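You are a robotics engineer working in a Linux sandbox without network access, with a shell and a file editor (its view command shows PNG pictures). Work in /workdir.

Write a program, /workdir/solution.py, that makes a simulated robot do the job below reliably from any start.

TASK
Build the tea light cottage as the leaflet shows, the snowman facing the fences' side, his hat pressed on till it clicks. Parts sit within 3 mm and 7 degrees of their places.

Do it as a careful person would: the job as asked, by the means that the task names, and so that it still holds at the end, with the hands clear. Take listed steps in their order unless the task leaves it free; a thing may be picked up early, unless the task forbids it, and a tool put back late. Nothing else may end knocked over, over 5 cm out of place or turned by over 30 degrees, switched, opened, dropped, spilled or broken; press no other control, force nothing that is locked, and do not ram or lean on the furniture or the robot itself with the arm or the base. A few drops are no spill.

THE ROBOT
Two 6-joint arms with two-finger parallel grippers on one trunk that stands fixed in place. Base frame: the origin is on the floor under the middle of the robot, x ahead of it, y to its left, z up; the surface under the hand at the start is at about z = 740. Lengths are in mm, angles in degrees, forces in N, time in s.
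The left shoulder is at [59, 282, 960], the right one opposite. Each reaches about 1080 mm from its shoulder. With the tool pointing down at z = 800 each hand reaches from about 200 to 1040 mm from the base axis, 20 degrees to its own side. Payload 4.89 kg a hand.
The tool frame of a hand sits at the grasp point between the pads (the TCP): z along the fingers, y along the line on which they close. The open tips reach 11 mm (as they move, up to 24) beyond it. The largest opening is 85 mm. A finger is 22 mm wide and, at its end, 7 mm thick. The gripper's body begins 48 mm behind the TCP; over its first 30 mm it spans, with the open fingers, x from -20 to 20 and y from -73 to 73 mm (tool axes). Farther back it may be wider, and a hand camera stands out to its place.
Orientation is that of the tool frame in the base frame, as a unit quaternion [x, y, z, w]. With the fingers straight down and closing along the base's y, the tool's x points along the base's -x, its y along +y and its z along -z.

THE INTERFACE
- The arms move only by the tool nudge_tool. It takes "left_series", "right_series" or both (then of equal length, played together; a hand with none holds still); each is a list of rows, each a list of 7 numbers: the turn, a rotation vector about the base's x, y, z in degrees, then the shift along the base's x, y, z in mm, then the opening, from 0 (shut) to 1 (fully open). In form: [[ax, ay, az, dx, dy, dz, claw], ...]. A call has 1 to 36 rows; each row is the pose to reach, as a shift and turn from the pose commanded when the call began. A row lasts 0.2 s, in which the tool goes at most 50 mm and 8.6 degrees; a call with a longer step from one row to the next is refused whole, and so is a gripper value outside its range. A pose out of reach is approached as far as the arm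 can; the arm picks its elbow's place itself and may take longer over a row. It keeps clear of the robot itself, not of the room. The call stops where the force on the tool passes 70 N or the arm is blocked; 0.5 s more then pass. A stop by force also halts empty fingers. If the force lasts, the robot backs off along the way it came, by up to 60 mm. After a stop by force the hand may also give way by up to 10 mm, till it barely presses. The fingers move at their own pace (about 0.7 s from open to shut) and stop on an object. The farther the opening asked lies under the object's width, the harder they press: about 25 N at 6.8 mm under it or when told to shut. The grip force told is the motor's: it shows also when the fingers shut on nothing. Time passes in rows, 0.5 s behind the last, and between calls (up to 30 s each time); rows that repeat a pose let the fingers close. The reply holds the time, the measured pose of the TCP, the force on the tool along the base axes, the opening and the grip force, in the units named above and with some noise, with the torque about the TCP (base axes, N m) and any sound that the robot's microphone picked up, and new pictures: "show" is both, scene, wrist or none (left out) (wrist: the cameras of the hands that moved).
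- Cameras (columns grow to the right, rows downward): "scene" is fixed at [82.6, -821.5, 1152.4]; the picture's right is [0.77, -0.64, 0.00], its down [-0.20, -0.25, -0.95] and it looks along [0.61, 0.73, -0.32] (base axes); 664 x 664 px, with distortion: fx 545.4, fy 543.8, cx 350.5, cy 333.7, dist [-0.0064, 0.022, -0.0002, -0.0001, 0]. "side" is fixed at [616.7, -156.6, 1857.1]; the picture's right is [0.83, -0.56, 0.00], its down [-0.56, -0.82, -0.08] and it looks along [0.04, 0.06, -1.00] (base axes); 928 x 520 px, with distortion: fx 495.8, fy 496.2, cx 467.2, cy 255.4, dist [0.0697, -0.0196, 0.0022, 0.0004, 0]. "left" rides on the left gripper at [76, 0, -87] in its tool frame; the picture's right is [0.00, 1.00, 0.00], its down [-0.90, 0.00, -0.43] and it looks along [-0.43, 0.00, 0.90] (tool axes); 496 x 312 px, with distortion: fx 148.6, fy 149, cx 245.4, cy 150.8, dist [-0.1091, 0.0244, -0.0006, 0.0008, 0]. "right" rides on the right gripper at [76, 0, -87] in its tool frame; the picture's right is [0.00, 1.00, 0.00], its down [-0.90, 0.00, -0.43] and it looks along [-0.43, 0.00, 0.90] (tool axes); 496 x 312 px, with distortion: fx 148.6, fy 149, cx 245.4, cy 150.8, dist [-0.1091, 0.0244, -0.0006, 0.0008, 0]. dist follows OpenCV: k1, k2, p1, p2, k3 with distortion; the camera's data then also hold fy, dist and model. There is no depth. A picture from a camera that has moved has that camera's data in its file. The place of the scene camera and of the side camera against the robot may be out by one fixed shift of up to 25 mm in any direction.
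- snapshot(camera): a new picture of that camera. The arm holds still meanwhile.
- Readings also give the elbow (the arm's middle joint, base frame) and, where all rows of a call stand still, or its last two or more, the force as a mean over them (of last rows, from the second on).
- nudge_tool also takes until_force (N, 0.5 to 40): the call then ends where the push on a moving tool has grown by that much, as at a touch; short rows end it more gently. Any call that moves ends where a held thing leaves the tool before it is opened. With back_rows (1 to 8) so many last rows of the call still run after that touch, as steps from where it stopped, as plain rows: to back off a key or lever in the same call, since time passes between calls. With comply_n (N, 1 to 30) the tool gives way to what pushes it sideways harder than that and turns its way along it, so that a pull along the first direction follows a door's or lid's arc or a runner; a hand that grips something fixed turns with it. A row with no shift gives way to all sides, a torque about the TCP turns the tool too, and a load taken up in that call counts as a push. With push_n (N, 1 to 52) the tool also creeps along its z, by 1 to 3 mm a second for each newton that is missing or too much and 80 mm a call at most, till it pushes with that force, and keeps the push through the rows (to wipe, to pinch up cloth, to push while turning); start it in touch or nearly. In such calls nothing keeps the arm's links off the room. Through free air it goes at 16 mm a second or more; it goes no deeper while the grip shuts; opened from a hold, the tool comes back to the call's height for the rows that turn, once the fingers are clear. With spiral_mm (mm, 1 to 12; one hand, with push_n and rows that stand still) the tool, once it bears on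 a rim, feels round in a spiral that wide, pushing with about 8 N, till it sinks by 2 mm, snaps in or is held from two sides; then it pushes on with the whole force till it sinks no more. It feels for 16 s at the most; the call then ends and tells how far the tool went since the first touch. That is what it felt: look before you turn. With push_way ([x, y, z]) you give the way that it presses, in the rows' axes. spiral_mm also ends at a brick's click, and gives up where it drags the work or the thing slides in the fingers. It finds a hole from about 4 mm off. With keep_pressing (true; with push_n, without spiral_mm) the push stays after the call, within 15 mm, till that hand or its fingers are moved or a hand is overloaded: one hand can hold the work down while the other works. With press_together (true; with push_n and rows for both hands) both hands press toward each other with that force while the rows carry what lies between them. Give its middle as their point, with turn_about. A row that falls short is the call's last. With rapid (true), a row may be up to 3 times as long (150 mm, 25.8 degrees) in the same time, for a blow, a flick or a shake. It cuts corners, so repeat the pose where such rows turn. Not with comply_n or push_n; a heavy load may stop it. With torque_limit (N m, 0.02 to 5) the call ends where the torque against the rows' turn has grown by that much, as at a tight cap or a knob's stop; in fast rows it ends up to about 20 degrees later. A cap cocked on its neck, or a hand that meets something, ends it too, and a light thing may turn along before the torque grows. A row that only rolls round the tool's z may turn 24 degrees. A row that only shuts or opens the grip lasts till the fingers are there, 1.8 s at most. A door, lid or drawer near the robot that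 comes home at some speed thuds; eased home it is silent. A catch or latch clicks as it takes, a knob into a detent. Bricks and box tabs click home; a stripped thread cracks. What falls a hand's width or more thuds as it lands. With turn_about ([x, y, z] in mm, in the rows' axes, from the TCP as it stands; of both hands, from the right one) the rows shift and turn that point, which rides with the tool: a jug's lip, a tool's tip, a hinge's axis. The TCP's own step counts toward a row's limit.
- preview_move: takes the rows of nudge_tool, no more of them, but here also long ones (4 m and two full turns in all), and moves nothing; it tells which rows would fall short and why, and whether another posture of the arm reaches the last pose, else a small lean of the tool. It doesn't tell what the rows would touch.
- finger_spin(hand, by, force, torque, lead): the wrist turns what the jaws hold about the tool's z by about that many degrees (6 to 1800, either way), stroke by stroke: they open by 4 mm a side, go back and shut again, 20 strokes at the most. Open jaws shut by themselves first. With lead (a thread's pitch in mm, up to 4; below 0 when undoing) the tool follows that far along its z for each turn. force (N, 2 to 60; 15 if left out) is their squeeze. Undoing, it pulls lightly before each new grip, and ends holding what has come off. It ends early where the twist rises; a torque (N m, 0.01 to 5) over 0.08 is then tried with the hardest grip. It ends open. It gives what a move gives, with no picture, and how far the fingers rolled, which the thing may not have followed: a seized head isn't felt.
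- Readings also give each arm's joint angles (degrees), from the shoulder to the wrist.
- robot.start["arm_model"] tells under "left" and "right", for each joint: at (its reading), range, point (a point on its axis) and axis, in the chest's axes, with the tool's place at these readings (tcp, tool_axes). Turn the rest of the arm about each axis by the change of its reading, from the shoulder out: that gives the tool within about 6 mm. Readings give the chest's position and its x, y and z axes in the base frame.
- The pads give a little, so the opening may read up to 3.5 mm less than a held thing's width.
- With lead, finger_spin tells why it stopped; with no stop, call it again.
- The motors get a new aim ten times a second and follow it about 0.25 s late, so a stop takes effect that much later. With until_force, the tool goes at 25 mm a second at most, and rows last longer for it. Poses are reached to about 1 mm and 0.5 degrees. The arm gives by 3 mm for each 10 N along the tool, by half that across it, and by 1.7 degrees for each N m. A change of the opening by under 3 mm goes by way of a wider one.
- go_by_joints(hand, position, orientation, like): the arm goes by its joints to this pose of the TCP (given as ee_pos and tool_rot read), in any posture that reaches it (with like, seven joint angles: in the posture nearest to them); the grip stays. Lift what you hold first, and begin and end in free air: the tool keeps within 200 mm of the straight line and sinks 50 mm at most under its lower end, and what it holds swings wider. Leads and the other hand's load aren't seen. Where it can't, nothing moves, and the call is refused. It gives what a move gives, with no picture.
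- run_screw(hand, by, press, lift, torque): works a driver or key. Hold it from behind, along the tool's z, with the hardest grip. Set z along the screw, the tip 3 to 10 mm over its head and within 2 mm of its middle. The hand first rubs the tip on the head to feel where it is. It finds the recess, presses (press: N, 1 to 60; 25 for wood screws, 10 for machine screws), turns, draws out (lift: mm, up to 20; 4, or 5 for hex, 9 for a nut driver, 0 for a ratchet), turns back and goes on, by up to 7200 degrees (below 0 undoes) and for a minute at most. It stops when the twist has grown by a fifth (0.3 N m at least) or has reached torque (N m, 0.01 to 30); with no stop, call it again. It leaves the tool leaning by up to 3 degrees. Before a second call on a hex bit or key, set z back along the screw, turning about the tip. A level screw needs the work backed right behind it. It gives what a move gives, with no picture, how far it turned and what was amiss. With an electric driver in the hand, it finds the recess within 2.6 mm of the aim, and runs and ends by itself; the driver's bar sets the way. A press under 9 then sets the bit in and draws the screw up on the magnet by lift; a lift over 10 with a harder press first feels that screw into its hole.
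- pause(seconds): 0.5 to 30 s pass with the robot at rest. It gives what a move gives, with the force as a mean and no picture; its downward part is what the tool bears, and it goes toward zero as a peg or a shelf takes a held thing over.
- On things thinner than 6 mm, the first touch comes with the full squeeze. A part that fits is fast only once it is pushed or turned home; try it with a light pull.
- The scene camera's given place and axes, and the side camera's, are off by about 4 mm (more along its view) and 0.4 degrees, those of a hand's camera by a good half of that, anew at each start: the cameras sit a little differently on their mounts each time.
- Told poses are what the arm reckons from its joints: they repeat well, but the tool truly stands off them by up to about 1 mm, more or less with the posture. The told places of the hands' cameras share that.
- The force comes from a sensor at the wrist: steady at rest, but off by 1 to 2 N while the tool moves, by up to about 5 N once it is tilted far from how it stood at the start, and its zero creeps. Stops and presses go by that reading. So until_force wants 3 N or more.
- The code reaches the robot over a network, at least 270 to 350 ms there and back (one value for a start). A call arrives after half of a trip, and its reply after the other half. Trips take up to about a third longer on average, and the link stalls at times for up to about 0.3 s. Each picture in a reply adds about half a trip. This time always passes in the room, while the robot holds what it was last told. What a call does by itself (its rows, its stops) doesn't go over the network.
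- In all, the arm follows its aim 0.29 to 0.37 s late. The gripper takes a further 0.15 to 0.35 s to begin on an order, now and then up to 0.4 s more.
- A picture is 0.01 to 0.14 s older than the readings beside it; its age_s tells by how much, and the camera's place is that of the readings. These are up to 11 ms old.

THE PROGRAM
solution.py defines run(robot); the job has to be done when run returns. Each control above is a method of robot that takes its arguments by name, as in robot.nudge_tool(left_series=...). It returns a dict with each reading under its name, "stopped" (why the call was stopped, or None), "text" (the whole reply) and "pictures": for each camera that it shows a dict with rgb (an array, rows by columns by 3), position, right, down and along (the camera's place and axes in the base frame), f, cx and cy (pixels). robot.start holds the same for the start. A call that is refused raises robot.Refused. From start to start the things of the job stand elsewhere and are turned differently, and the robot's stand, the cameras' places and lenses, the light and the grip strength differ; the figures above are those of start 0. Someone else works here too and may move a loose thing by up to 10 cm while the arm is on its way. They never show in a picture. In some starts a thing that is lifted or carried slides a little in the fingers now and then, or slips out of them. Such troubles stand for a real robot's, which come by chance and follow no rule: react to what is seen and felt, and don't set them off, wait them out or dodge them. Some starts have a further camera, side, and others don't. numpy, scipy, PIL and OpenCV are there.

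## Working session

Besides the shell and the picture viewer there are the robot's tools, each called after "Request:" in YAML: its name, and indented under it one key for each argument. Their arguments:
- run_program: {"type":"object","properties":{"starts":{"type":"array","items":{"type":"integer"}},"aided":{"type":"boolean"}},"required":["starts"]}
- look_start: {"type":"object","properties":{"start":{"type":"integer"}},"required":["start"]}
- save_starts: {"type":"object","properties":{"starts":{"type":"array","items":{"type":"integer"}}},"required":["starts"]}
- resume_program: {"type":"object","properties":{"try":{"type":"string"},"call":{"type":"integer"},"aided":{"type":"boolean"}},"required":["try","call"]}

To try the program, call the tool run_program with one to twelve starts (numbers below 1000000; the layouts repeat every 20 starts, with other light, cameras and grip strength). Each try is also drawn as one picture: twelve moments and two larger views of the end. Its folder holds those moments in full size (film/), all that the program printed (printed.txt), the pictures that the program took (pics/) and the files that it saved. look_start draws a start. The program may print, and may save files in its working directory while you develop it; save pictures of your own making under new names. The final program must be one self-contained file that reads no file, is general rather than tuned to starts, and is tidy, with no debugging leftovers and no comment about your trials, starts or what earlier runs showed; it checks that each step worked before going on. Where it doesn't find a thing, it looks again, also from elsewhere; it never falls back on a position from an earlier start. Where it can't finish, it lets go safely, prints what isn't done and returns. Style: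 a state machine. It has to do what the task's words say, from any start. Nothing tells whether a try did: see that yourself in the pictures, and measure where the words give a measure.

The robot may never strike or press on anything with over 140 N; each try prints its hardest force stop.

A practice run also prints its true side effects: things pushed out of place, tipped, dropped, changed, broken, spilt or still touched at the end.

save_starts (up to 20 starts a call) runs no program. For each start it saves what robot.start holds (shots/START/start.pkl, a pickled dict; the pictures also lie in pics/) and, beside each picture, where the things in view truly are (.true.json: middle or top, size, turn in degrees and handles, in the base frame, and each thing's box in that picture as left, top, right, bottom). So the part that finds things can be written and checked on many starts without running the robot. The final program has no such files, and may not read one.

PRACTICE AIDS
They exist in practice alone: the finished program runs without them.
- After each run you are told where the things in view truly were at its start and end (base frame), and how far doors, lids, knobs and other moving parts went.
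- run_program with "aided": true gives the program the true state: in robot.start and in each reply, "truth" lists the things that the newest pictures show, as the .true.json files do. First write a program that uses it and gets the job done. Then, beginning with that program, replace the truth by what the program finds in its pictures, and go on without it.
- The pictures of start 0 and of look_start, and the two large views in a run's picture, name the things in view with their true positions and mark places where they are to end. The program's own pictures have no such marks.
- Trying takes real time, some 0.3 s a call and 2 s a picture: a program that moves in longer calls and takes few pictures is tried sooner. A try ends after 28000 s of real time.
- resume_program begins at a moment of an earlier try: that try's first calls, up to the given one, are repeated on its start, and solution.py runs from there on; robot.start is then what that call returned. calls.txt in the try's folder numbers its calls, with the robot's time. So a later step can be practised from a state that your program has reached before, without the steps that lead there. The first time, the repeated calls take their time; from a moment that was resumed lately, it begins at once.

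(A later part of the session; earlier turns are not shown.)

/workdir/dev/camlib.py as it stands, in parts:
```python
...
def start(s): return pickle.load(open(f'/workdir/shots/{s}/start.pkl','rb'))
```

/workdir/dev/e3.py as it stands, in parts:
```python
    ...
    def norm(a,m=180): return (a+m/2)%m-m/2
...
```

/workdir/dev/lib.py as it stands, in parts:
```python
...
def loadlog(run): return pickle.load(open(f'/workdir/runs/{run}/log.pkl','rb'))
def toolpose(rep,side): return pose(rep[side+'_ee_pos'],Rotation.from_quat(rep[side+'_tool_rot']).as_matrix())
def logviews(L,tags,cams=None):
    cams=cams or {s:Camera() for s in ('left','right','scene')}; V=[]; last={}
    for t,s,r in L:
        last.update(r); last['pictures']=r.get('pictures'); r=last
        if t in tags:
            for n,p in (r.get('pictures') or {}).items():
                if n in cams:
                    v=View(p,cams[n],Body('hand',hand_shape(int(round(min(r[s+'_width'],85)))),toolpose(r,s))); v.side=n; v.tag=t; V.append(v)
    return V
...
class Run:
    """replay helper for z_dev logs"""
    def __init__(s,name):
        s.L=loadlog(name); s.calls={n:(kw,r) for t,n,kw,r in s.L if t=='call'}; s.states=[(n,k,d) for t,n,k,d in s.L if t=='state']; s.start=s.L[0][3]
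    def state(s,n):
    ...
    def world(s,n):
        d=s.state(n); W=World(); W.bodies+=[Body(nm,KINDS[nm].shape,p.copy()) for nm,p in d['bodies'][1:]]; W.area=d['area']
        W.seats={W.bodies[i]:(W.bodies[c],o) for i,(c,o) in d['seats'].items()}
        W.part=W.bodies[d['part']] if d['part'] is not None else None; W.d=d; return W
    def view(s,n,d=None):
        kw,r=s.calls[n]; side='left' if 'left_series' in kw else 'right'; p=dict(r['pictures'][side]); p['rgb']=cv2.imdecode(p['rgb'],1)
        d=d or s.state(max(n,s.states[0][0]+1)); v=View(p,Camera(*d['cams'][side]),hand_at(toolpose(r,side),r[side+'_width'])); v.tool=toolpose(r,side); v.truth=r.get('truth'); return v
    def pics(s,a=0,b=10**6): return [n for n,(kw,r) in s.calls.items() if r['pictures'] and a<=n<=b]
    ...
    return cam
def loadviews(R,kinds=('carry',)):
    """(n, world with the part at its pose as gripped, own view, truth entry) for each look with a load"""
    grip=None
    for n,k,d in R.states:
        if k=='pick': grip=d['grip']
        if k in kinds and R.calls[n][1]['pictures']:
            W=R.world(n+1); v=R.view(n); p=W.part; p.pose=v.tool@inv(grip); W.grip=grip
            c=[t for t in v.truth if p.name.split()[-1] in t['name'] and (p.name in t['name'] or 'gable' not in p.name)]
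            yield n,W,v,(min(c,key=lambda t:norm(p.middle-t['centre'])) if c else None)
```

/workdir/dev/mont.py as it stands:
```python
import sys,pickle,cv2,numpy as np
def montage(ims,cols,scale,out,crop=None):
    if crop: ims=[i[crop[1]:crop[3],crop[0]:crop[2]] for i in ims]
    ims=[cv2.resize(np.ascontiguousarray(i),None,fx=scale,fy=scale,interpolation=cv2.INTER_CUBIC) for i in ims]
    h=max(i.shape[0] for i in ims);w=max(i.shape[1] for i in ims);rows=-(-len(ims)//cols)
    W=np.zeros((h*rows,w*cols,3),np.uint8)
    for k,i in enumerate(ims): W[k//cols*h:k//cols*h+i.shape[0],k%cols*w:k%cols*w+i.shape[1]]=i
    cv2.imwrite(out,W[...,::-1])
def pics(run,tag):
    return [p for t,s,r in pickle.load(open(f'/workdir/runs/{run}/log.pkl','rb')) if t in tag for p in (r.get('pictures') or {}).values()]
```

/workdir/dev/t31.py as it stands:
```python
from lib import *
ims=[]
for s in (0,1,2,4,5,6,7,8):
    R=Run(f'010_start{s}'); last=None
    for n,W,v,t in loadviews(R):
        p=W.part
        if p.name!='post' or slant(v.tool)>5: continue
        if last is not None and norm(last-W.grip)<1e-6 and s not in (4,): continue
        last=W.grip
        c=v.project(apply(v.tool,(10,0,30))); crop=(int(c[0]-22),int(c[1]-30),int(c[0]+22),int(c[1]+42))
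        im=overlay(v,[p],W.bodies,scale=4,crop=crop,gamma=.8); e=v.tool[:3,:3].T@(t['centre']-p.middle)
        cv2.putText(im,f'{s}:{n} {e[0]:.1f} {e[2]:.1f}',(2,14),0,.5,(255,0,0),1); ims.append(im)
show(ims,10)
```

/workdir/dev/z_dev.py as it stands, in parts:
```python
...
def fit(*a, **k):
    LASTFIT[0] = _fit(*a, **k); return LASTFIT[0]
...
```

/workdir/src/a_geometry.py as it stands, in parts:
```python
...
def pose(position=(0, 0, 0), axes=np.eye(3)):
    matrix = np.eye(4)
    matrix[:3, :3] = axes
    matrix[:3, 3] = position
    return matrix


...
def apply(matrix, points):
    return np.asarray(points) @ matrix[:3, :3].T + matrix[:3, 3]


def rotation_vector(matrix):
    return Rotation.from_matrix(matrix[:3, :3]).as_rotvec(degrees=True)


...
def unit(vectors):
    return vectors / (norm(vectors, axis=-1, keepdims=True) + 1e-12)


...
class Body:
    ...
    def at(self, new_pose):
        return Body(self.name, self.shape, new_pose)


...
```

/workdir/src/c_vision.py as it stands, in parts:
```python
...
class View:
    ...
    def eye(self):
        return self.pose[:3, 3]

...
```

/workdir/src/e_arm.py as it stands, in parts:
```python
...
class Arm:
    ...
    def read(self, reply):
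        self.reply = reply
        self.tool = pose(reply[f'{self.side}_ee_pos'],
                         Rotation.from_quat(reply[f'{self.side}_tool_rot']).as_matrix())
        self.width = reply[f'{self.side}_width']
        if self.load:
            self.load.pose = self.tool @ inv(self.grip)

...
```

View /workdir/pics/a.png

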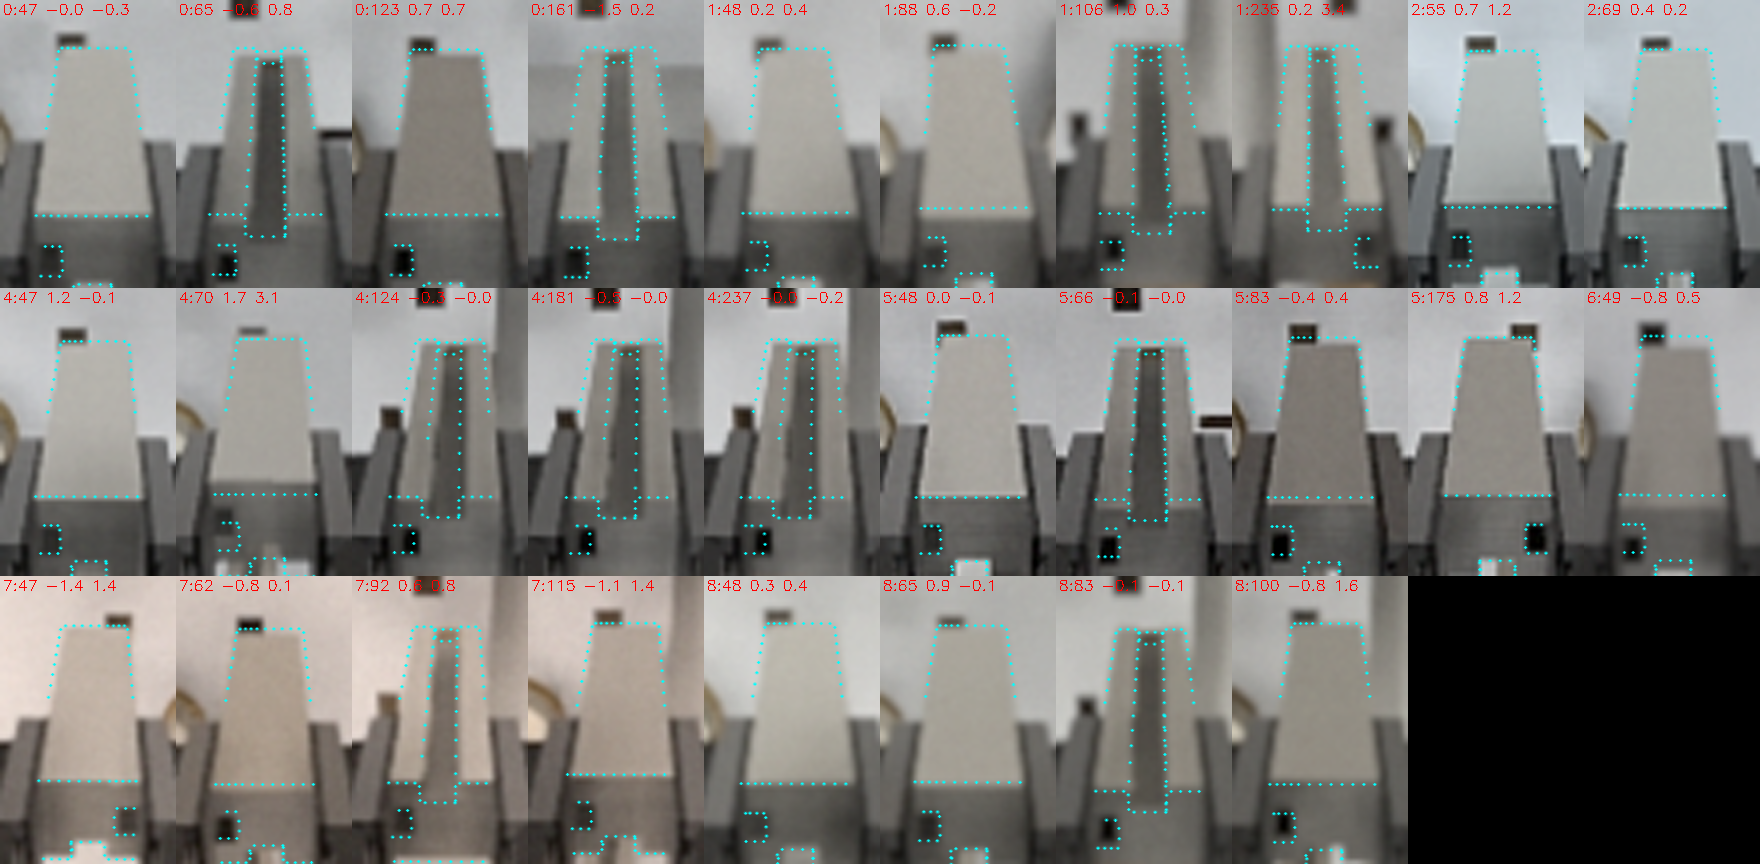

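```bash
cd /workdir/dev; export OMP_NUM_THREADS=1 OPENBLAS_NUM_THREADS=1; cat > t32.py <<'E'
from lib import *
R=Run(sys.argv[1]); ref={}
for n in R.pics(1,int(sys.argv[2])):
    kw,r=R.calls[n]; side='left' if 'left_series' in kw else 'right'; v=R.view(n); P=r['pictures'][side]
    g=v.rgb.astype('f4').mean(2); key=(side,round(r[side+'_width']/3))
    patch=g[255:305,200:290]
    if key not in ref: ref[key]=patch.copy()
    a=cv2.matchTemplate(g[249:311,194:296],ref[key],cv2.TM_CCOEFF_NORMED); a=cv2.resize(a,None,fx=10,fy=10,interpolation=cv2.INTER_CUBIC); j,i=np.unravel_index(a.argmax(),a.shape)
    rel=inv(v.tool)@v.told
    print(n,side[0],r[side+'_width'],'shift',round((i+.5)/10-6.5,1),round((j+.5)/10-6.5,1),round(float(a.max()),2),'age',P.get('age_s'),rel[:3,3],rotation_vector(rel),'last',np.round(np.subtract(kw[side+'_series'][-3],kw[side+'_series'][-4]),0)[:6] if len(kw[side+'_series'])>3 else '')
print(P.keys())
E
python3 t32.py 010_start5 260
```

```text
2 r 85.1 shift -0.0 0.2 1.0 age 0.104 [ 76.1  -0.5 -87. ] [-20.   -20.07  88.43] last [0. 0. 0. 0. 0. 0.]
3 r 85.1 shift -0.0 0.2 0.94 age 0.084 [ 75.7  -0.5 -86.9] [-20.01 -20.05  88.46] last [0. 0. 0. 0. 0. 0.]
4 r 85.1 shift -0.2 0.2 0.92 age 0.1 [ 75.63  -0.8  -87.14] [-19.95 -20.03  88.44] last [0. 0. 0. 0. 0. 0.]
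5 r 85.1 shift -0.2 0.2 0.92 age 0.101 [ 75.69  -0.98 -87.27] [-19.96 -19.97  88.35] last [0. 0. 0. 0. 0. 0.]
6 r 85.1 shift -0.2 0.2 0.92 age 0.09 [ 75.87  -0.45 -87.15] [-19.99 -20.08  88.43] last [0. 0. 0. 0. 0. 0.]
7 r 85.1 shift 0.0 0.0 0.91 age 0.094 [ 75.87  -0.55 -86.95] [-20.02 -20.07  88.4 ] last [0. 0. 0. 0. 0. 0.]
9 l 85.1 shift 0.0 0.0 1.0 age 0.073 [ 75.8  -0.9 -87.2] [-19.97 -20.06  88.4 ] last [0. 0. 0. 0. 0. 0.]
10 l 85.1 shift -0.0 -0.3 0.93 age 0.097 [ 76.   -0.5 -87.3] [-19.96 -20.05  88.39] last [0. 0. 0. 0. 0. 0.]
11 l 85.1 shift 0.0 0.3 0.87 age 0.076 [ 76.    -0.92 -87.26] [-20.08 -20.05  88.4 ] last [0. 0. 0. 0. 0. 0.]
12 l 85.1 shift -0.0 0.0 0.9 age 0.08 [ 76.05  -0.62 -87.5 ] [-20.03 -19.99  88.4 ] last [0. 0. 0. 0. 0. 0.]
13 l 85.1 shift -0.2 0.2 0.91 age 0.083 [ 75.03   0.21 -87.32] [-20.1  -20.05  88.45] last [0. 0. 0. 0. 0. 0.]
14 l 85.1 shift -0.0 0.2 0.9 age 0.074 [ 76.1   -0.65 -87.4 ] [-19.98 -20.04  88.4 ] last [0. 0. 0. 0. 0. 0.]
15 l 85.1 shift -0.0 0.0 0.9 age 0.099 [ 76.35   0.75 -87.36] [-19.93 -20.05  88.31] last [0. 0. 0. 0. 0. 0.]
19 r 85.1 shift -0.2 0.2 0.89 age 0.084 [ 75.04   0.14 -86.95] [-20.08 -19.98  88.41] last [0. 0. 0. 0. 0. 0.]
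20 r 85.1 shift -0.2 0.2 0.93 age 0.097 [ 76.03  -0.65 -86.95] [-20.02 -20.03  88.4 ] last [0. 0. 0. 0. 0. 0.]
21 r 85.1 shift -0.0 0.0 0.91 age 0.08 [ 76.44   0.22 -87.06] [-19.97 -19.98  88.36] last [0. 0. 0. 0. 0. 0.]
22 r 85.1 shift -0.2 0.2 0.85 age 0.082 [ 76.09   0.53 -87.07] [-20.04 -20.01  88.47] last [0. 0. 0. 0. 0. 0.]
23 r 85.1 shift -0.3 0.0 0.85 age 0.094 [ 76.24   0.65 -86.87] [-20.01 -20.04  88.46] last [0. 0. 0. 0. 0. 0.]
29 r 37.2 shift -0.0 0.0 1.0 age 0.091 [ 76.12   0.6  -87.21] [-19.88 -19.95  88.43] last [  0.   0.  -1. -19.  21.   0.]
30 r 37.2 shift -0.0 -2.6 0.98 age 0.079 [ 76.02   0.58 -87.17] [-19.92 -19.94  88.54] last [-0. -0. -0.  0.  0. -7.]
38 r 85.1 shift -0.0 0.0 0.91 age 0.098 [ 76.04   0.25 -87.19] [-19.91 -20.01  88.37] last [0. 0. 0. 0. 0. 0.]
41 l 85.1 shift -0.2 0.2 0.87 age 0.105 [ 76.08  -0.57 -87.45] [-20.06 -20.04  88.35] last [0. 0. 0. 0. 0. 0.]
42 l 85.1 shift -0.0 0.2 0.9 age 0.096 [ 76.    -0.92 -87.5 ] [-19.96 -19.97  88.35] last [0. 0. 0. 0. 0. 0.]
48 l 19.9 shift 0.0 0.0 1.0 age 0.093 [ 76.52   0.43 -87.29] [-20.   -19.99  88.42] last [  0.   0.   0.  16. -17.   0.]
49 l 19.9 shift -0.0 0.0 0.97 age 0.099 [ 76.32   0.52 -87.39] [-19.96 -20.03  88.41] last [-0.  0.  0.  2.  2. -7.]
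57 l 84.8 shift -0.0 0.2 0.88 age 0.099 [ 76.43   0.28 -87.59] [-19.92 -19.96  88.4 ] last [0. 0. 0. 0. 0. 0.]
58 l 84.8 shift 0.0 0.0 0.9 age 0.087 [ 76.36   0.62 -87.48] [-19.95 -20.01  88.4 ] last [0. 0. 0. 0. 0. 0.]
59 l 84.8 shift -0.0 0.0 0.89 age 0.102 [ 76.66   0.32 -87.48] [-19.94 -20.01  88.39] last [0. 0. 0. 0. 0. 0.]
66 l 19.9 shift 0.2 -0.0 0.91 age 0.099 [ 75.02  -0.37 -87.82] [-20.05 -19.87  88.41] last [  0.   0.   0.   0.   0. -27.]
67 l 19.9 shift 0.2 -0.0 0.9 age 0.077 [ 75.25  -0.44 -87.42] [-20.03 -19.99  88.39] last [-0. -0.  0. -2.  2. -7.]
75 l 85.1 shift -0.0 0.2 0.89 age 0.093 [ 74.89  -0.45 -87.8 ] [-19.95 -20.01  88.37] last [0. 0. 0. 0. 0. 0.]
76 l 85.1 shift -0.0 0.2 0.94 age 0.086 [ 76.1   -1.02 -87.5 ] [-20.04 -19.94  88.45] last [0. 0. 0. 0. 0. 0.]
77 l 85.1 shift 0.0 0.0 0.94 age 0.098 [ 76.07  -0.79 -87.45] [-20.01 -20.04  88.36] last [0. 0. 0. 0. 0. 0.]
83 l 19.9 shift 0.2 -0.0 0.91 age 0.106 [ 75.04  -0.43 -87.49] [-20.1  -20.11  88.4 ] last [  0.   0.   0.  20. -12.   0.]
84 l 19.9 shift 0.2 -0.0 0.91 age 0.078 [ 75.12  -0.45 -87.29] [-20.09 -19.98  88.4 ] last [-0. -0.  0. -2. -2. -7.]
135 l 19.9 shift 0.2 0.0 0.91 age 0.094 [ 74.91  -0.37 -87.27] [-19.96 -20.04  88.42] last [  0.   0.   0.   0.   0. -13.]
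136 l 19.9 shift 0.2 0.0 0.91 age 0.102 [ 75.01  -0.37 -87.27] [-19.98 -20.04  88.43] last [-0. -0. -0. -2. -2. -7.]
167 l 85.1 shift 0.0 0.2 0.89 age 0.08 [ 75.05  -0.35 -87.59] [-20.07 -19.96  88.43] last [0. 0. 0. 0. 0. 0.]
168 l 85.1 shift 0.0 0.0 0.89 age 0.095 [ 74.95  -0.24 -87.39] [-20.08 -20.06  88.41] last [0. 0. 0. 0. 0. 0.]
169 l 85.1 shift -0.0 0.0 0.88 age 0.087 [ 75.05  -0.74 -87.19] [-20.09 -20.06  88.44] last [0. 0. 0. 0. 0. 0.]
175 l 19.9 shift 0.2 0.0 0.92 age 0.073 [ 74.92  -0.48 -87.5 ] [-20.06 -19.92  88.49] last [  0.  -0.   0. -23. -17.   0.]
176 l 19.9 shift 0.2 -0.0 0.92 age 0.105 [ 74.72  -0.48 -87.4 ] [-20.06 -19.92  88.49] last [-0. -0. -0.  2. -2. -7.]
184 l 85.1 shift -0.0 0.2 0.86 age 0.099 [ 74.96  -0.28 -87.59] [-19.94 -19.94  88.39] last [0. 0. 0. 0. 0. 0.]
185 l 85.1 shift -0.0 0.2 0.9 age 0.105 [ 74.98  -0.22 -87.61] [-20.04 -20.    88.5 ] last [0. 0. 0. 0. 0. 0.]
186 l 85.1 shift 0.0 0.2 0.89 age 0.097 [ 74.98  -0.32 -87.41] [-20.04 -20.01  88.5 ] last [0. 0. 0. 0. 0. 0.]
192 l 5.9 shift -0.0 -0.0 1.0 age 0.085 [ 75.98  -0.98 -87.5 ] [-19.94 -20.02  88.45] last [ -0.  -0.   7. -17. -18.   0.]
193 l 5.9 shift -0.0 -0.0 0.97 age 0.076 [ 75.88  -0.78 -87.2 ] [-19.95 -20.02  88.48] last [-0. -0. -0.  0. -3. -6.]
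201 l 85.1 shift -0.0 0.2 0.91 age 0.076 [ 76.29  -0.7  -87.65] [-20.09 -20.06  88.37] last [0. 0. 0. 0. 0. 0.]
202 l 85.1 shift 0.0 0.0 0.88 age 0.073 [ 76.31   0.27 -87.8 ] [-19.99 -19.92  88.4 ] last [0. 0. 0. 0. 0. 0.]
203 l 85.1 shift -0.0 0.0 0.89 age 0.085 [ 76.51   0.27 -87.6 ] [-19.99 -19.96  88.43] last [0. 0. 0. 0. 0. 0.]
209 l 5.9 shift -0.2 -0.0 0.95 age 0.076 [ 76.1   -0.83 -87.34] [-20.07 -19.99  88.33] last [  0.  -0.  -7. -19. -18.   0.]
210 l 5.9 shift -0.0 0.0 0.95 age 0.098 [ 76.19  -0.63 -87.64] [-20.07 -20.    88.33] last [-0.  0.  0. -0.  2. -6.]
218 l 85.1 shift -0.0 0.0 0.89 age 0.084 [ 76.32  -0.55 -87.29] [-19.92 -20.12  88.4 ] last [0. 0. 0. 0. 0. 0.]
219 l 85.1 shift 0.0 0.2 0.88 age 0.089 [ 76.58   0.12 -87.48] [-19.91 -19.94  88.47] last [0. 0. 0. 0. 0. 0.]
220 l 85.1 shift -0.0 0.0 0.87 age 0.095 [ 76.39   0.82 -87.59] [-19.9  -19.94  88.47] last [0. 0. 0. 0. 0. 0.]
226 l 5.9 shift 0.0 -0.2 0.89 age 0.089 [ 76.22   0.52 -87.36] [-19.91 -20.01  88.54] last [  0.   0.   0.   0.   0. -25.]
227 l 5.9 shift 0.0 -0.2 0.9 age 0.104 [ 76.72   0.41 -87.46] [-19.93 -19.99  88.37] last [ 0. -0.  0.  3.  0. -7.]
238 l 85.1 shift -0.0 0.0 0.88 age 0.098 [ 76.45   0.03 -87.25] [-19.94 -19.93  88.4 ] last [0. 0. 0. 0. 0. 0.]
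239 l 85.1 shift -0.0 -0.2 0.87 age 0.086 [ 76.24   0.31 -87.2 ] [-19.94 -20.    88.45] last [0. 0. 0. 0. 0. 0.]
240 l 85.1 shift -0.0 -0.0 0.87 age 0.088 [ 76.24   0.41 -87.2 ] [-19.95 -19.99  88.46] last [0. 0. 0. 0. 0. 0.]
246 l 5.9 shift -0.0 -0.2 0.94 age 0.087 [ 76.34   0.67 -87.39] [-19.92 -19.96  88.48] last [ -0.  -0.   0. -13. -23.   0.]
247 l 5.9 shift -0.0 -0.2 0.93 age 0.078 [ 76.45   0.47 -87.48] [-19.92 -19.97  88.48] last [ 0.  0. -0. -3. -0. -7.]
255 l 85.1 shift -0.0 0.2 0.88 age 0.078 [ 76.32   0.34 -87.69] [-19.9  -19.97  88.49] last [0. 0. 0. 0. 0. 0.]
257 r 85.1 shift -0.2 0.2 0.88 age 0.102 [ 75.93  -0.86 -87.11] [-20.09 -20.02  88.33] last [0. 0. 0. 0. 0. 0.]
258 r 85.1 shift -0.2 0.2 0.88 age 0.084 [ 75.76  -0.69 -87.17] [-20.09 -20.02  88.34] last [0. 0. 0. 0. 0. 0.]
dict_keys(['position', 'right', 'down', 'along', 'f', 'cx', 'cy', 'fy', 'dist', 'model', 'age_s', 'rgb'])
```

```bash
cd /workdir/dev; export OMP_NUM_THREADS=1 OPENBLAS_NUM_THREADS=1; cat > t33.py <<'E'
from lib import *
for s in (0,1,2,4,5,6,7,8):
  R=Run(f'010_start{s}')
  for sd in ('left','right'):
    A=[];b=[];rv=[]
    for n in R.pics():
        kw,r=R.calls[n]; side='left' if 'left_series' in kw else 'right'
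        if side!=sd: continue
        P=r['pictures'][side]; T=toolpose(r,side)
        told=pose(P['position'], Rotation.from_matrix(np.transpose([P['right'], P['down'], P['along']])).as_matrix())
        A.append(np.c_[T[:3,:3],np.eye(3)]); b.append(np.array(P['position'])-T[:3,3]-T[:3,:3]@(76,0,-87)); rv.append(rotation_vector(inv(T)@told))
    A=np.vstack(A); b=np.concatenate(b); x=np.linalg.lstsq(np.r_[A,np.eye(6)*.01],np.r_[b,np.zeros(6)],rcond=None)[0]
    print(s,sd,'tool',x[:3],'base',x[3:],'res',(A@x-b).reshape(-1,3).std(0),np.mean(rv,0),np.std(rv,0))
print(r['left_tool_rot'],r['left_ee_pos'],{k:v for k,v in P.items() if k!='rgb'})
print(R.start.keys())
E
python3 t33.py; cat ../start0/pics/000_left.json
```

```text
0 left tool [-0.3   0.04  0.97] base [ 0.46 -0.71  1.45] res [0.17 0.17 0.18] [-19.95 -19.99  88.41] [0.08 0.1  0.05]
0 right tool [-0.27 -0.01  0.11] base [ 0.59 -0.53  0.29] res [0.16 0.18 0.16] [-20.01 -19.97  88.41] [0.09 0.08 0.05]
1 left tool [-0.32 -0.02 -0.03] base [0.21 1.   0.54] res [0.15 0.2  0.16] [-19.97 -20.    88.39] [0.05 0.06 0.04]
1 right tool [-0.29 -0.07 -0.07] base [-0.06  0.92  0.14] res [0.15 0.17 0.15] [-19.98 -20.    88.38] [0.06 0.07 0.06]
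2 left tool [-0.31  0.03 -0.13] base [ 1.03 -0.09  0.39] res [0.1  0.14 0.14] [-19.9  -19.94  88.39] [0.08 0.08 0.03]
2 right tool [-0.32 -0.01  0.28] base [0.67 0.24 0.46] res [0.13 0.13 0.13] [-19.97 -19.95  88.37] [0.1  0.05 0.04]
4 left tool [-0.26  0.03  0.33] base [1.25 0.06 1.04] res [0.17 0.17 0.22] [-20.   -20.01  88.37] [0.09 0.08 0.05]
4 right tool [-0.3  -0.01 -0.55] base [ 0.99  0.33 -0.3 ] res [0.18 0.19 0.2 ] [-19.95 -20.02  88.34] [0.08 0.11 0.04]
5 left tool [-0.3   0.   -0.04] base [-0.38 -0.73  0.4 ] res [0.16 0.14 0.16] [-19.99 -20.    88.42] [0.06 0.05 0.05]
5 right tool [-0.29 -0.   -0.1 ] base [-0.19 -0.65  0.02] res [0.15 0.13 0.13] [-19.98 -20.    88.41] [0.06 0.04 0.05]
6 left tool [-0.27  0.01 -0.15] base [-0.83 -1.    0.55] res [0.23 0.2  0.17] [-19.94 -19.98  88.41] [0.04 0.1  0.03]
6 right tool [-0.32 -0.01  0.34] base [-0.51 -0.97  0.49] res [0.11 0.15 0.19] [-20.   -19.96  88.4 ] [0.07 0.06 0.04]
7 left tool [-0.31 -0.02 -0.03] base [-0.77  0.77  0.57] res [0.17 0.17 0.17] [-20.01 -20.04  88.36] [0.08 0.06 0.05]
7 right tool [-0.3  -0.    0.13] base [-0.82  0.37  0.35] res [0.18 0.17 0.17] [-19.97 -20.04  88.33] [0.08 0.07 0.05]
8 left tool [-0.29 -0.02 -0.94] base [ 0.09  0.9  -0.5 ] res [0.17 0.19 0.17] [-20.01 -20.    88.3 ] [0.06 0.06 0.04]
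8 right tool [ 0.11 -0.02  0.63] base [-0.11  0.75  0.61] res [0.15 0.18 0.16] [-19.98 -19.96  88.3 ] [0.04 0.06 0.04]
[0.0, 1.0, 0.002, 0.002] [429.6, 289.1, 1049.3] {'position': array([ 746.1, -165.6,  870.5]), 'right': array([-0.73, -0.68, -0.01]), 'down': array([-0.53,  0.56,  0.64]), 'along': array([-0.44,  0.47, -0.77]), 'f': 148.6, 'cx': 245.4, 'cy': 150.8, 'fy': 149.0, 'dist': array([-0.11,  0.02, -0.  ,  0.  ,  0.  ]), 'model': 'radial', 'age_s': 0.026}
dict_keys(['stopped', 'text', 'time', 'left_ee_pos', 'left_tool_rot', 'left_contact_force', 'left_torque', 'left_width', 'left_gripper_force', 'left_joint angles', 'left_elbow', 'right_ee_pos', 'right_tool_rot', 'right_contact_force', 'right_torque', 'right_width', 'right_gripper_force', 'right_joint angles', 'right_elbow', 'chest position', 'chest axes', 'truth', 'arm_model'])
{"position": [544.4, 280.7, 1136.4], "right": [0.0004, 1.0, -0.0006], "down": [0.9034, -0.0001, 0.4288], "along": [0.4288, -0.0007, -0.9034], "f": 148.6, "cx": 245.4, "cy": 150.8, "fy": 149.0, "dist": [-0.1091, 0.0244, -0.0006, 0.0008, 0], "model": "radial", "age_s": 0.021}
```

```bash
cd /workdir/dev; export OMP_NUM_THREADS=1 OPENBLAS_NUM_THREADS=1; python3 - <<'E'
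s=open('lib.py').read()
i=s.index('def loadviews')
s=s[:i]+'''def baseoff(R,sd):
    b=[]
    for n in R.pics():
        kw,r=R.calls[n]; side='left' if 'left_series' in kw else 'right'
        if side==sd: T=toolpose(r,side); b.append(np.array(r['pictures'][side]['position'])-T[:3,3]-T[:3,:3]@(75.7,0,-87))
    return np.median(b,0) if R.name<'011' else np.zeros(3)
def loadviews(R,kinds=('carry',)):
    """(n, world with the part at its pose as gripped, own view, truth entry) for each look with a load"""
    grip=None; B={sd:baseoff(R,sd) for sd in ('left','right')}
    for n,k,d in R.states:
        if k=='pick':
            b=B[d['side']]; T=toolpose(R.calls[n][1],d['side']); grip=d['grip']@pose((T[:3,:3].T@b)*(1,0,1))
        if k in kinds and R.calls[n][1]['pictures']:
            W=R.world(n+1); v=R.view(n); v.tool=pose(b)@v.tool; v.hand.pose=v.tool; p=W.part; p.pose=v.tool@inv(grip); W.grip=grip; W.b=b
            c=[t for t in v.truth if p.name.split()[-1] in t['name'] and (p.name in t['name'] or 'gable' not in p.name)]
            yield n,W,v,(min(c,key=lambda t:norm(p.middle-t['centre'])) if c else None)
'''
s=s.replace("s.L=loadlog(name);","s.name=name; s.L=loadlog(name);")
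open('lib.py','w').write(s)
E
python3 t31.py
```

```text
(no output)
```

View /workdir/pics/a.png

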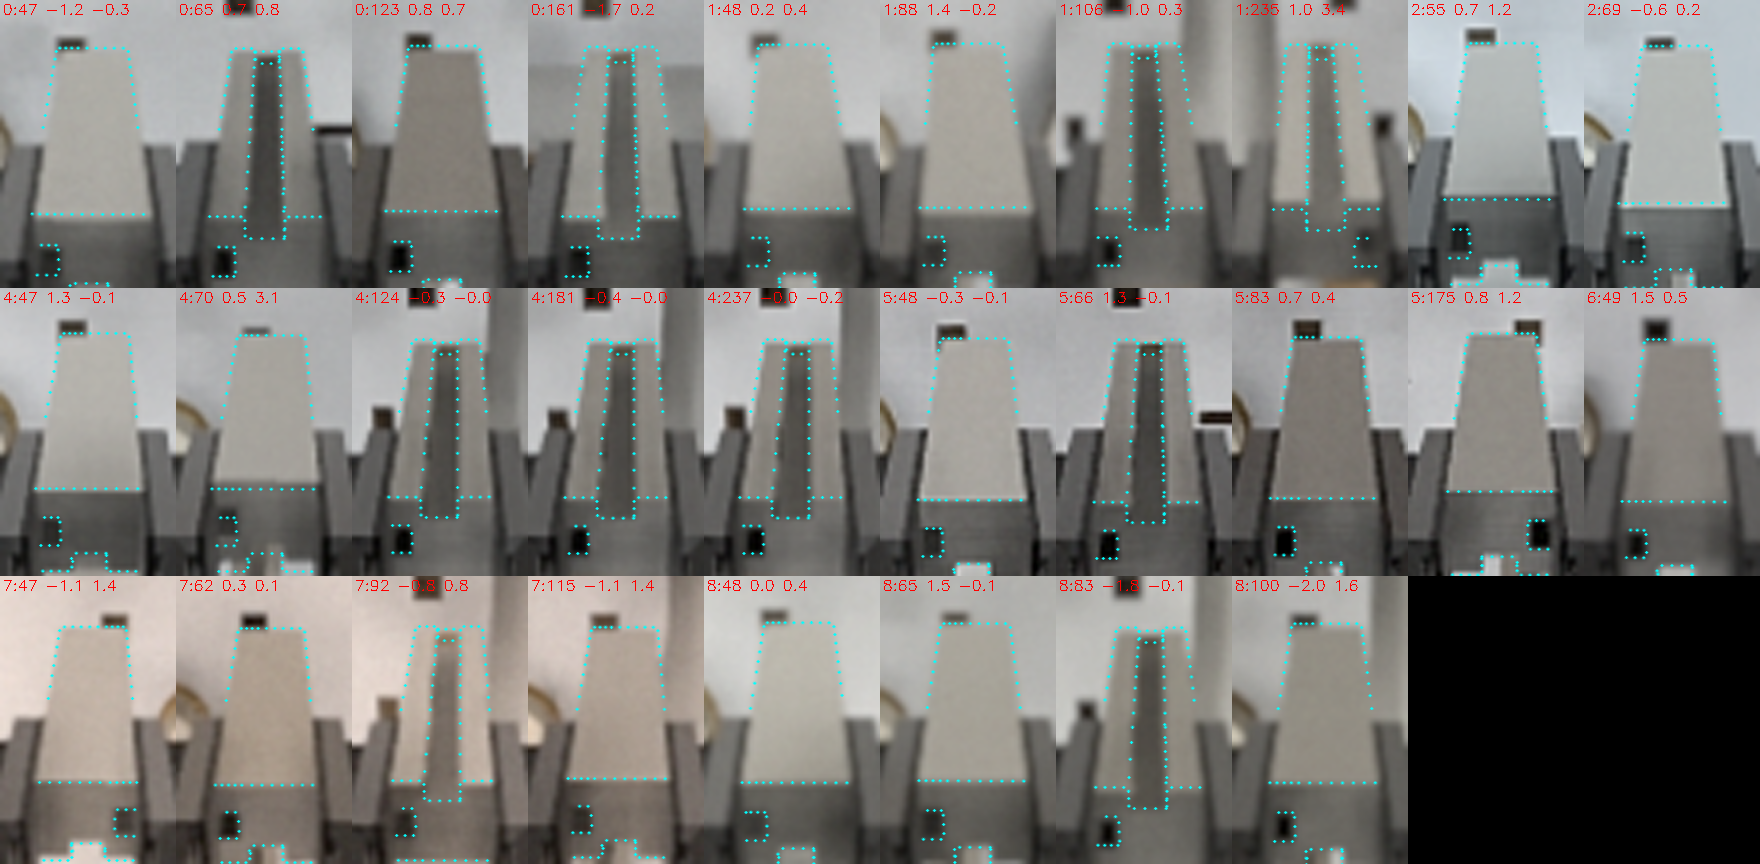

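```bash
cd /workdir/dev; export OMP_NUM_THREADS=1 OPENBLAS_NUM_THREADS=1; cat > t34.py <<'E'
from lib import *
def sight(part,view,scene):
    tool=view.hand.pose; sag=unit(-Z+tool[2,1]*tool[:3,1]); trials=[]
    frame=pose(tool[:3,3],np.c_[np.cross(tool[:3,1],sag),tool[:3,1],sag])
    for s in range(0,21,3):
        b=part.at(pose(s*sag)@part.pose)
        q=fit([b],[view],[o for o in scene if o is not part],(0.25,0.25,2,0.2,0.5,0.5),frame,(2.5,1.5,1.2),shadowed=True)
        d=frame[:3,:3].T@(apply(b.pose@inv(part.pose),tool[:3,3])-tool[:3,3]); trials.append((q,d,frame[:3,:3].T@rotation_vector(b.pose@inv(part.pose))))
    return trials
for s in map(int,sys.argv[1:]):
    R=Run(f'010_start{s}')
    for n,W,v,t in loadviews(R):
        p=W.part; t0=time.time(); T=sight(p,v,W.bodies); q,d,r=max(T,key=lambda x:x[0]-0.003*abs(x[1][2]))
        far=[x[0] for x in T if abs(x[1][2]-d[2])>2.5]
        print(s,n,f'{p.name:12s}',f'truth {(p.middle-t["centre"])[2]:5.1f}' if t else '     -     ',f'q{q:.2f}',d.round(1),r.round(1),f'next {max(far+[0]):.2f} {time.time()-t0:.1f}s')
E
(python3 t34.py 0 1 2 4 > /tmp/a.txt &  python3 t34.py 5 6 7 8 > /tmp/b.txt; wait); cat /tmp/a.txt /tmp/b.txt
```

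```text
0 29 tea light    truth   0.7 q0.74 [ 0.3  0.4 -0.5] [-0.1  0.1 -0. ] next 0.40 0.6s
0 47 post         truth  -0.3 q0.94 [-0.2  0.5 -0.7] [-0.1 -0.2  0.1] next 0.35 0.3s
0 65 post         truth   0.8 q0.99 [-0.2 -0.  -0.4] [-0.1 -0.4 -0. ] next 0.41 0.2s
0 123 post         truth   0.7 q0.91 [-0.2 -0.1 -0.2] [ 0.1 -0.7 -0.1] next 0.36 0.2s
0 161 post         truth   0.2 q0.71 [-0.1  0.4 -0.3] [-0.  -0.3 -0.1] next 0.42 0.2s
0 178 window gable truth   1.0 q0.98 [0.1 0.1 0.2] [-0.   0.3  0.1] next 0.91 0.3s
0 196 door gable   truth   0.2 q0.95 [ 0.   0.  -0.2] [-0.1  0.2  0.1] next 0.89 0.2s
0 213 side wall    truth   0.9 q0.96 [-0.   0.2  0. ] [ 0.   0.  -0.1] next 0.83 0.3s
0 229 side wall    truth   0.4 q0.92 [ 0.   0.2 -0.1] [ 0.1 -0.1 -0.1] next 0.77 0.2s
0 248 snowman           -      q0.80 [-0.3  0.4  0.1] [ 0.1 -0.6 -0.1] next 0.30 0.3s
0 302 snowman           -      q0.80 [-0.3  0.4 -0.1] [ 0.  -0.6 -0. ] next 0.28 0.4s
0 359 snowman           -      q0.82 [-0.3  0.3  0.3] [ 0.  -0.6 -0.1] next 0.26 0.5s
1 29 tea light    truth   4.0 q0.71 [0.  0.1 1.2] [ 0.  -0.3  0. ] next 0.30 0.4s
1 48 post         truth   0.4 q0.98 [-0.1  0.2 -0.3] [-0.  -0.2 -0. ] next 0.44 0.2s
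1 88 post         truth  -0.2 q0.85 [-0.1  0.2 -1. ] [ 0.  -0.2 -0.1] next 0.33 0.2s
1 106 post         truth   0.3 q0.87 [-0.1  0.3 -0.2] [-0.1 -0.4  0.1] next 0.39 0.2s
1 156 post         truth   0.8 q0.83 [-0.  -0.   0.2] [-0.  -0.3  0. ] next 0.37 0.2s
1 220 post         truth   8.5 q0.68 [-0.   0.1  7.8] [-0.  -0.1 -0.1] next 0.34 0.2s
1 235 post         truth   3.4 q0.75 [0.  0.2 2.6] [0.1 0.1 0.1] next 0.50 0.2s
1 252 window gable truth  -0.1 q0.87 [-0.   0.2 -0.7] [0.1 0.1 0.3] next 0.78 0.2s
1 269 door gable   truth   0.5 q0.95 [-0.1  0.2 -0.4] [ 0.1 -0.2  0.3] next 0.87 0.2s
1 286 side wall    truth  -0.0 q0.94 [-0.1  0.   0.6] [ 0.  -0.3  0.4] next 0.66 0.2s
1 303 side wall    truth   0.8 q0.86 [-0.   0.4  0.3] [ 0.  -0.1  0.4] next 0.60 0.3s
1 327 snowman           -      q0.52 [-0.7 -0.1  1.3] [-0.1  0.1 -0. ] next 0.27 0.4s
1 379 snowman           -      q0.59 [-0.7 -0.3  0.7] [-0.1  0.2 -0.1] next 0.27 0.6s
1 425 hat               -      q0.74 [-0.  -0.  -0.8] [ 0.  -0.1  0. ] next 0.16 0.2s
1 446 roof         truth   7.4 q0.81 [-0.1 -0.1  7.7] [ 0.  -0.4  0.1] next 0.00 0.4s
1 512 roof         truth  10.6 q0.83 [-0.1 -0.1 10.4] [ 0.2 -0.3  0.2] next 0.00 0.3s
1 578 roof         truth  10.6 q0.74 [-0.  -0.2  9.8] [ 1.2 -0.6  0.1] next 0.55 0.3s
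2 29 tea light    truth   3.7 q0.62 [0.1 0.2 0.9] [-0.  -0.1  0. ] next 0.28 0.2s
2 55 post         truth   1.2 q0.94 [-0.1  0.1  1.6] [ 0.  -0.4 -0. ] next 0.46 0.2s
2 69 post         truth   0.2 q0.98 [-0.3  0.3 -0.9] [ 0.  -0.4 -0. ] next 0.47 0.3s
4 29 tea light    truth   1.0 q0.63 [-0.1 -0.  -0.8] [ 0.1 -0.2 -0. ] next 0.52 0.2s
4 47 post         truth  -0.1 q0.88 [-0.1  0.1 -0.5] [-0.  -0.1 -0. ] next 0.33 0.2s
4 70 post         truth   3.1 q0.96 [-0.1  0.1  2.7] [ 0.  -0.6  0. ] next 0.51 0.2s
4 124 post         truth  -0.0 q0.85 [-0.1  0.2 -0.7] [-0.2 -0.3  0.1] next 0.37 0.2s
4 181 post         truth  -0.0 q0.78 [-0.1  0.3 -0.6] [-0.1 -0.4  0.1] next 0.40 0.2s
4 237 post         truth  -0.2 q0.78 [-0.1  0.4 -0.6] [-0.1 -0.4  0.1] next 0.36 0.2s
5 29 tea light    truth   1.2 q0.68 [ 0.2  0.2 -1.1] [-0. -0. -0.] next 0.61 0.6s
5 48 post         truth  -0.1 q0.94 [-0.2  0.2  0.2] [-0.  -0.1 -0. ] next 0.42 0.4s
5 66 post         truth  -0.0 q1.00 [-0.2  0.4 -0.2] [-0.1 -0.2  0.2] next 0.52 0.3s
5 83 post         truth   0.4 q0.95 [-0.1  0.2 -0.6] [-0.1 -0.4  0.1] next 0.40 0.4s
5 135 post         truth  -0.1 q0.95 [-0.   0.1 -0.1] [ 0.  -0.2 -0.1] next 0.38 0.3s
5 175 post         truth   1.2 q0.95 [-0.2  0.2  0.4] [ 0.  -0.1  0. ] next 0.61 0.3s
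5 192 window gable truth   0.6 q0.95 [-0.1  0.   0.2] [-0.  -0.2 -0.1] next 0.83 0.3s
5 209 door gable   truth   0.8 q0.95 [-0.1  0.1  0.1] [-0.  -0.2  0.2] next 0.92 0.4s
5 226 side wall    truth   0.5 q0.95 [-0.1  0.2 -0.2] [ 0.  -0.1  0.2] next 0.80 0.4s
5 246 side wall    truth   0.9 q1.00 [-0.1  0.4 -0.2] [-0.   0.   0.2] next 0.87 0.3s
5 265 snowman           -      q0.72 [-0.4  0.6  0.4] [ 0.2 -0.3 -0.1] next 0.25 0.6s
5 322 snowman           -      q0.71 [-0.5  0.5  0.2] [ 0.1 -0.4 -0. ] next 0.24 0.5s
6 29 tea light    truth   1.7 q0.63 [ 0.3  0.4 -0.5] [-0.1  0.1 -0. ] next 0.29 0.3s
6 49 post         truth   0.5 q0.95 [-0.2  0.3 -0.2] [-0.1 -0.6 -0. ] next 0.34 0.2s
6 106 post         truth  -0.2 q1.00 [-0.2  0.2 -0.3] [ 0.  -0.7 -0.1] next 0.38 0.2s
6 161 post         truth  -0.3 q1.00 [-0.1  0.3 -0.3] [ 0.  -0.5 -0.1] next 0.36 0.2s
7 29 tea light    truth   1.2 q0.69 [ 0.2 -0.1 -1.5] [0.  0.2 0. ] next 0.33 0.2s
7 47 post         truth   1.4 q0.95 [-0.1 -0.1  0.6] [-0.1 -0.3  0.2] next 0.37 0.2s
7 62 post         truth   0.1 q0.94 [-0.1  0.1 -0.1] [ 0.  -0.3 -0.1] next 0.43 0.3s
7 92 post         truth   0.8 q0.91 [-0.2 -0.1 -0.6] [ 0.1 -0.2 -0.1] next 0.45 0.2s
7 115 post         truth   1.4 q0.96 [-0.2  0.  -0.2] [ 0.1 -0.5 -0.1] next 0.36 0.2s
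7 144 window gable truth   0.7 q0.97 [-0.2  0.  -0.1] [ 0.1 -0.2 -0.1] next 0.94 0.4s
7 162 door gable   truth  -0.0 q0.96 [ 0.1 -0.  -0.4] [-0.1  0.2  0.1] next 0.93 0.4s
7 179 side wall    truth   0.2 q0.99 [-0.1  0.  -0.5] [-0.  -0.2  0. ] next 0.88 0.3s
7 196 side wall    truth   0.4 q0.94 [-0.1  0.1 -0.1] [ 0.  -0.1  0. ] next 0.86 0.3s
7 215 snowman           -      q0.63 [-0.5 -0.4  2.5] [-0.  -0.1 -0.3] next 0.31 0.3s
7 232 snowman           -      q0.69 [-0.5 -0.2  0.7] [-0.  -0.1  0. ] next 0.32 0.3s
7 249 hat               -      q0.84 [-0.2  0.1  0.3] [-0.  -0.3 -0. ] next 0.21 0.4s
7 270 roof         truth   1.5 q0.87 [0.1 0.3 1. ] [ 0.  -0.1 -0.1] next 0.49 0.4s
7 288 chimney      truth   0.1 q0.97 [-0.2  0.3 -0. ] [-0.   0.2  0. ] next 0.21 0.2s
7 305 fir          truth   0.3 q0.95 [-0.1  0.1  0. ] [-0.1 -0.1  0.2] next 0.66 0.2s
7 323 fir          truth   1.0 q0.87 [-0.1 -0.2 -0.1] [ 0.1  0.1 -0.3] next 0.59 0.2s
7 358 fence        truth  -0.5 q0.83 [ 0.   0.  -0.7] [ 0.  -0.5 -0. ] next 0.51 0.2s
7 375 fence        truth   0.9 q0.94 [-0.2 -0.   0.7] [ 0.  -0.3 -0.2] next 0.74 0.2s
7 378 fence        truth   0.9 q0.93 [-0.1 -0.  -0. ] [ 0.  -0.1 -0.2] next 0.70 0.2s
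7 381 fence        truth   0.6 q0.94 [-0.1 -0.   0.1] [ 0.  -0.1 -0.2] next 0.72 0.2s
8 29 tea light    truth   1.0 q0.63 [ 0.2  0.4 -0.6] [-0.1  0.1  0. ] next 0.22 0.3s
8 48 post         truth   0.4 q0.80 [-0.   0.1  0.2] [-0.  -0.1 -0. ] next 0.32 0.3s
8 65 post         truth  -0.1 q0.94 [-0.1  0.   0.3] [ 0.1 -0.  -0.1] next 0.44 0.4s
8 83 post         truth  -0.1 q0.72 [-0.2  0.1 -0.7] [ 0.1 -0.4 -0.1] next 0.33 0.4s
8 100 post         truth   1.6 q0.92 [-0.1  0.  -0.1] [-0.  -0.5  0. ] next 0.36 0.3s
8 121 window gable truth   0.4 q0.95 [-0.1  0.   0.2] [-0.1 -0.1  0.1] next 0.83 0.5s
8 138 door gable   truth   0.4 q0.98 [-0.1 -0.2 -0.5] [-0.   0.  -0.1] next 0.94 0.4s
8 155 side wall    truth   0.8 q0.92 [-0.   0.1  0.2] [ 0.  -0.2 -0.1] next 0.73 0.4s
8 172 side wall    truth  -0.1 q0.91 [-0.1 -0.  -0. ] [-0.  -0.3 -0.1] next 0.70 0.4s
8 191 snowman           -      q0.62 [-0.2 -0.1 -0.6] [-0.  -0.1  0.1] next 0.23 0.6s
8 246 snowman           -      q0.69 [-0.3  0.1 -0.3] [ 0.  -0.1 -0.1] next 0.26 0.6s
8 303 snowman           -      q0.66 [-0.3  0.1 -0.6] [-0.  -0.1 -0. ] next 0.23 0.3s
```

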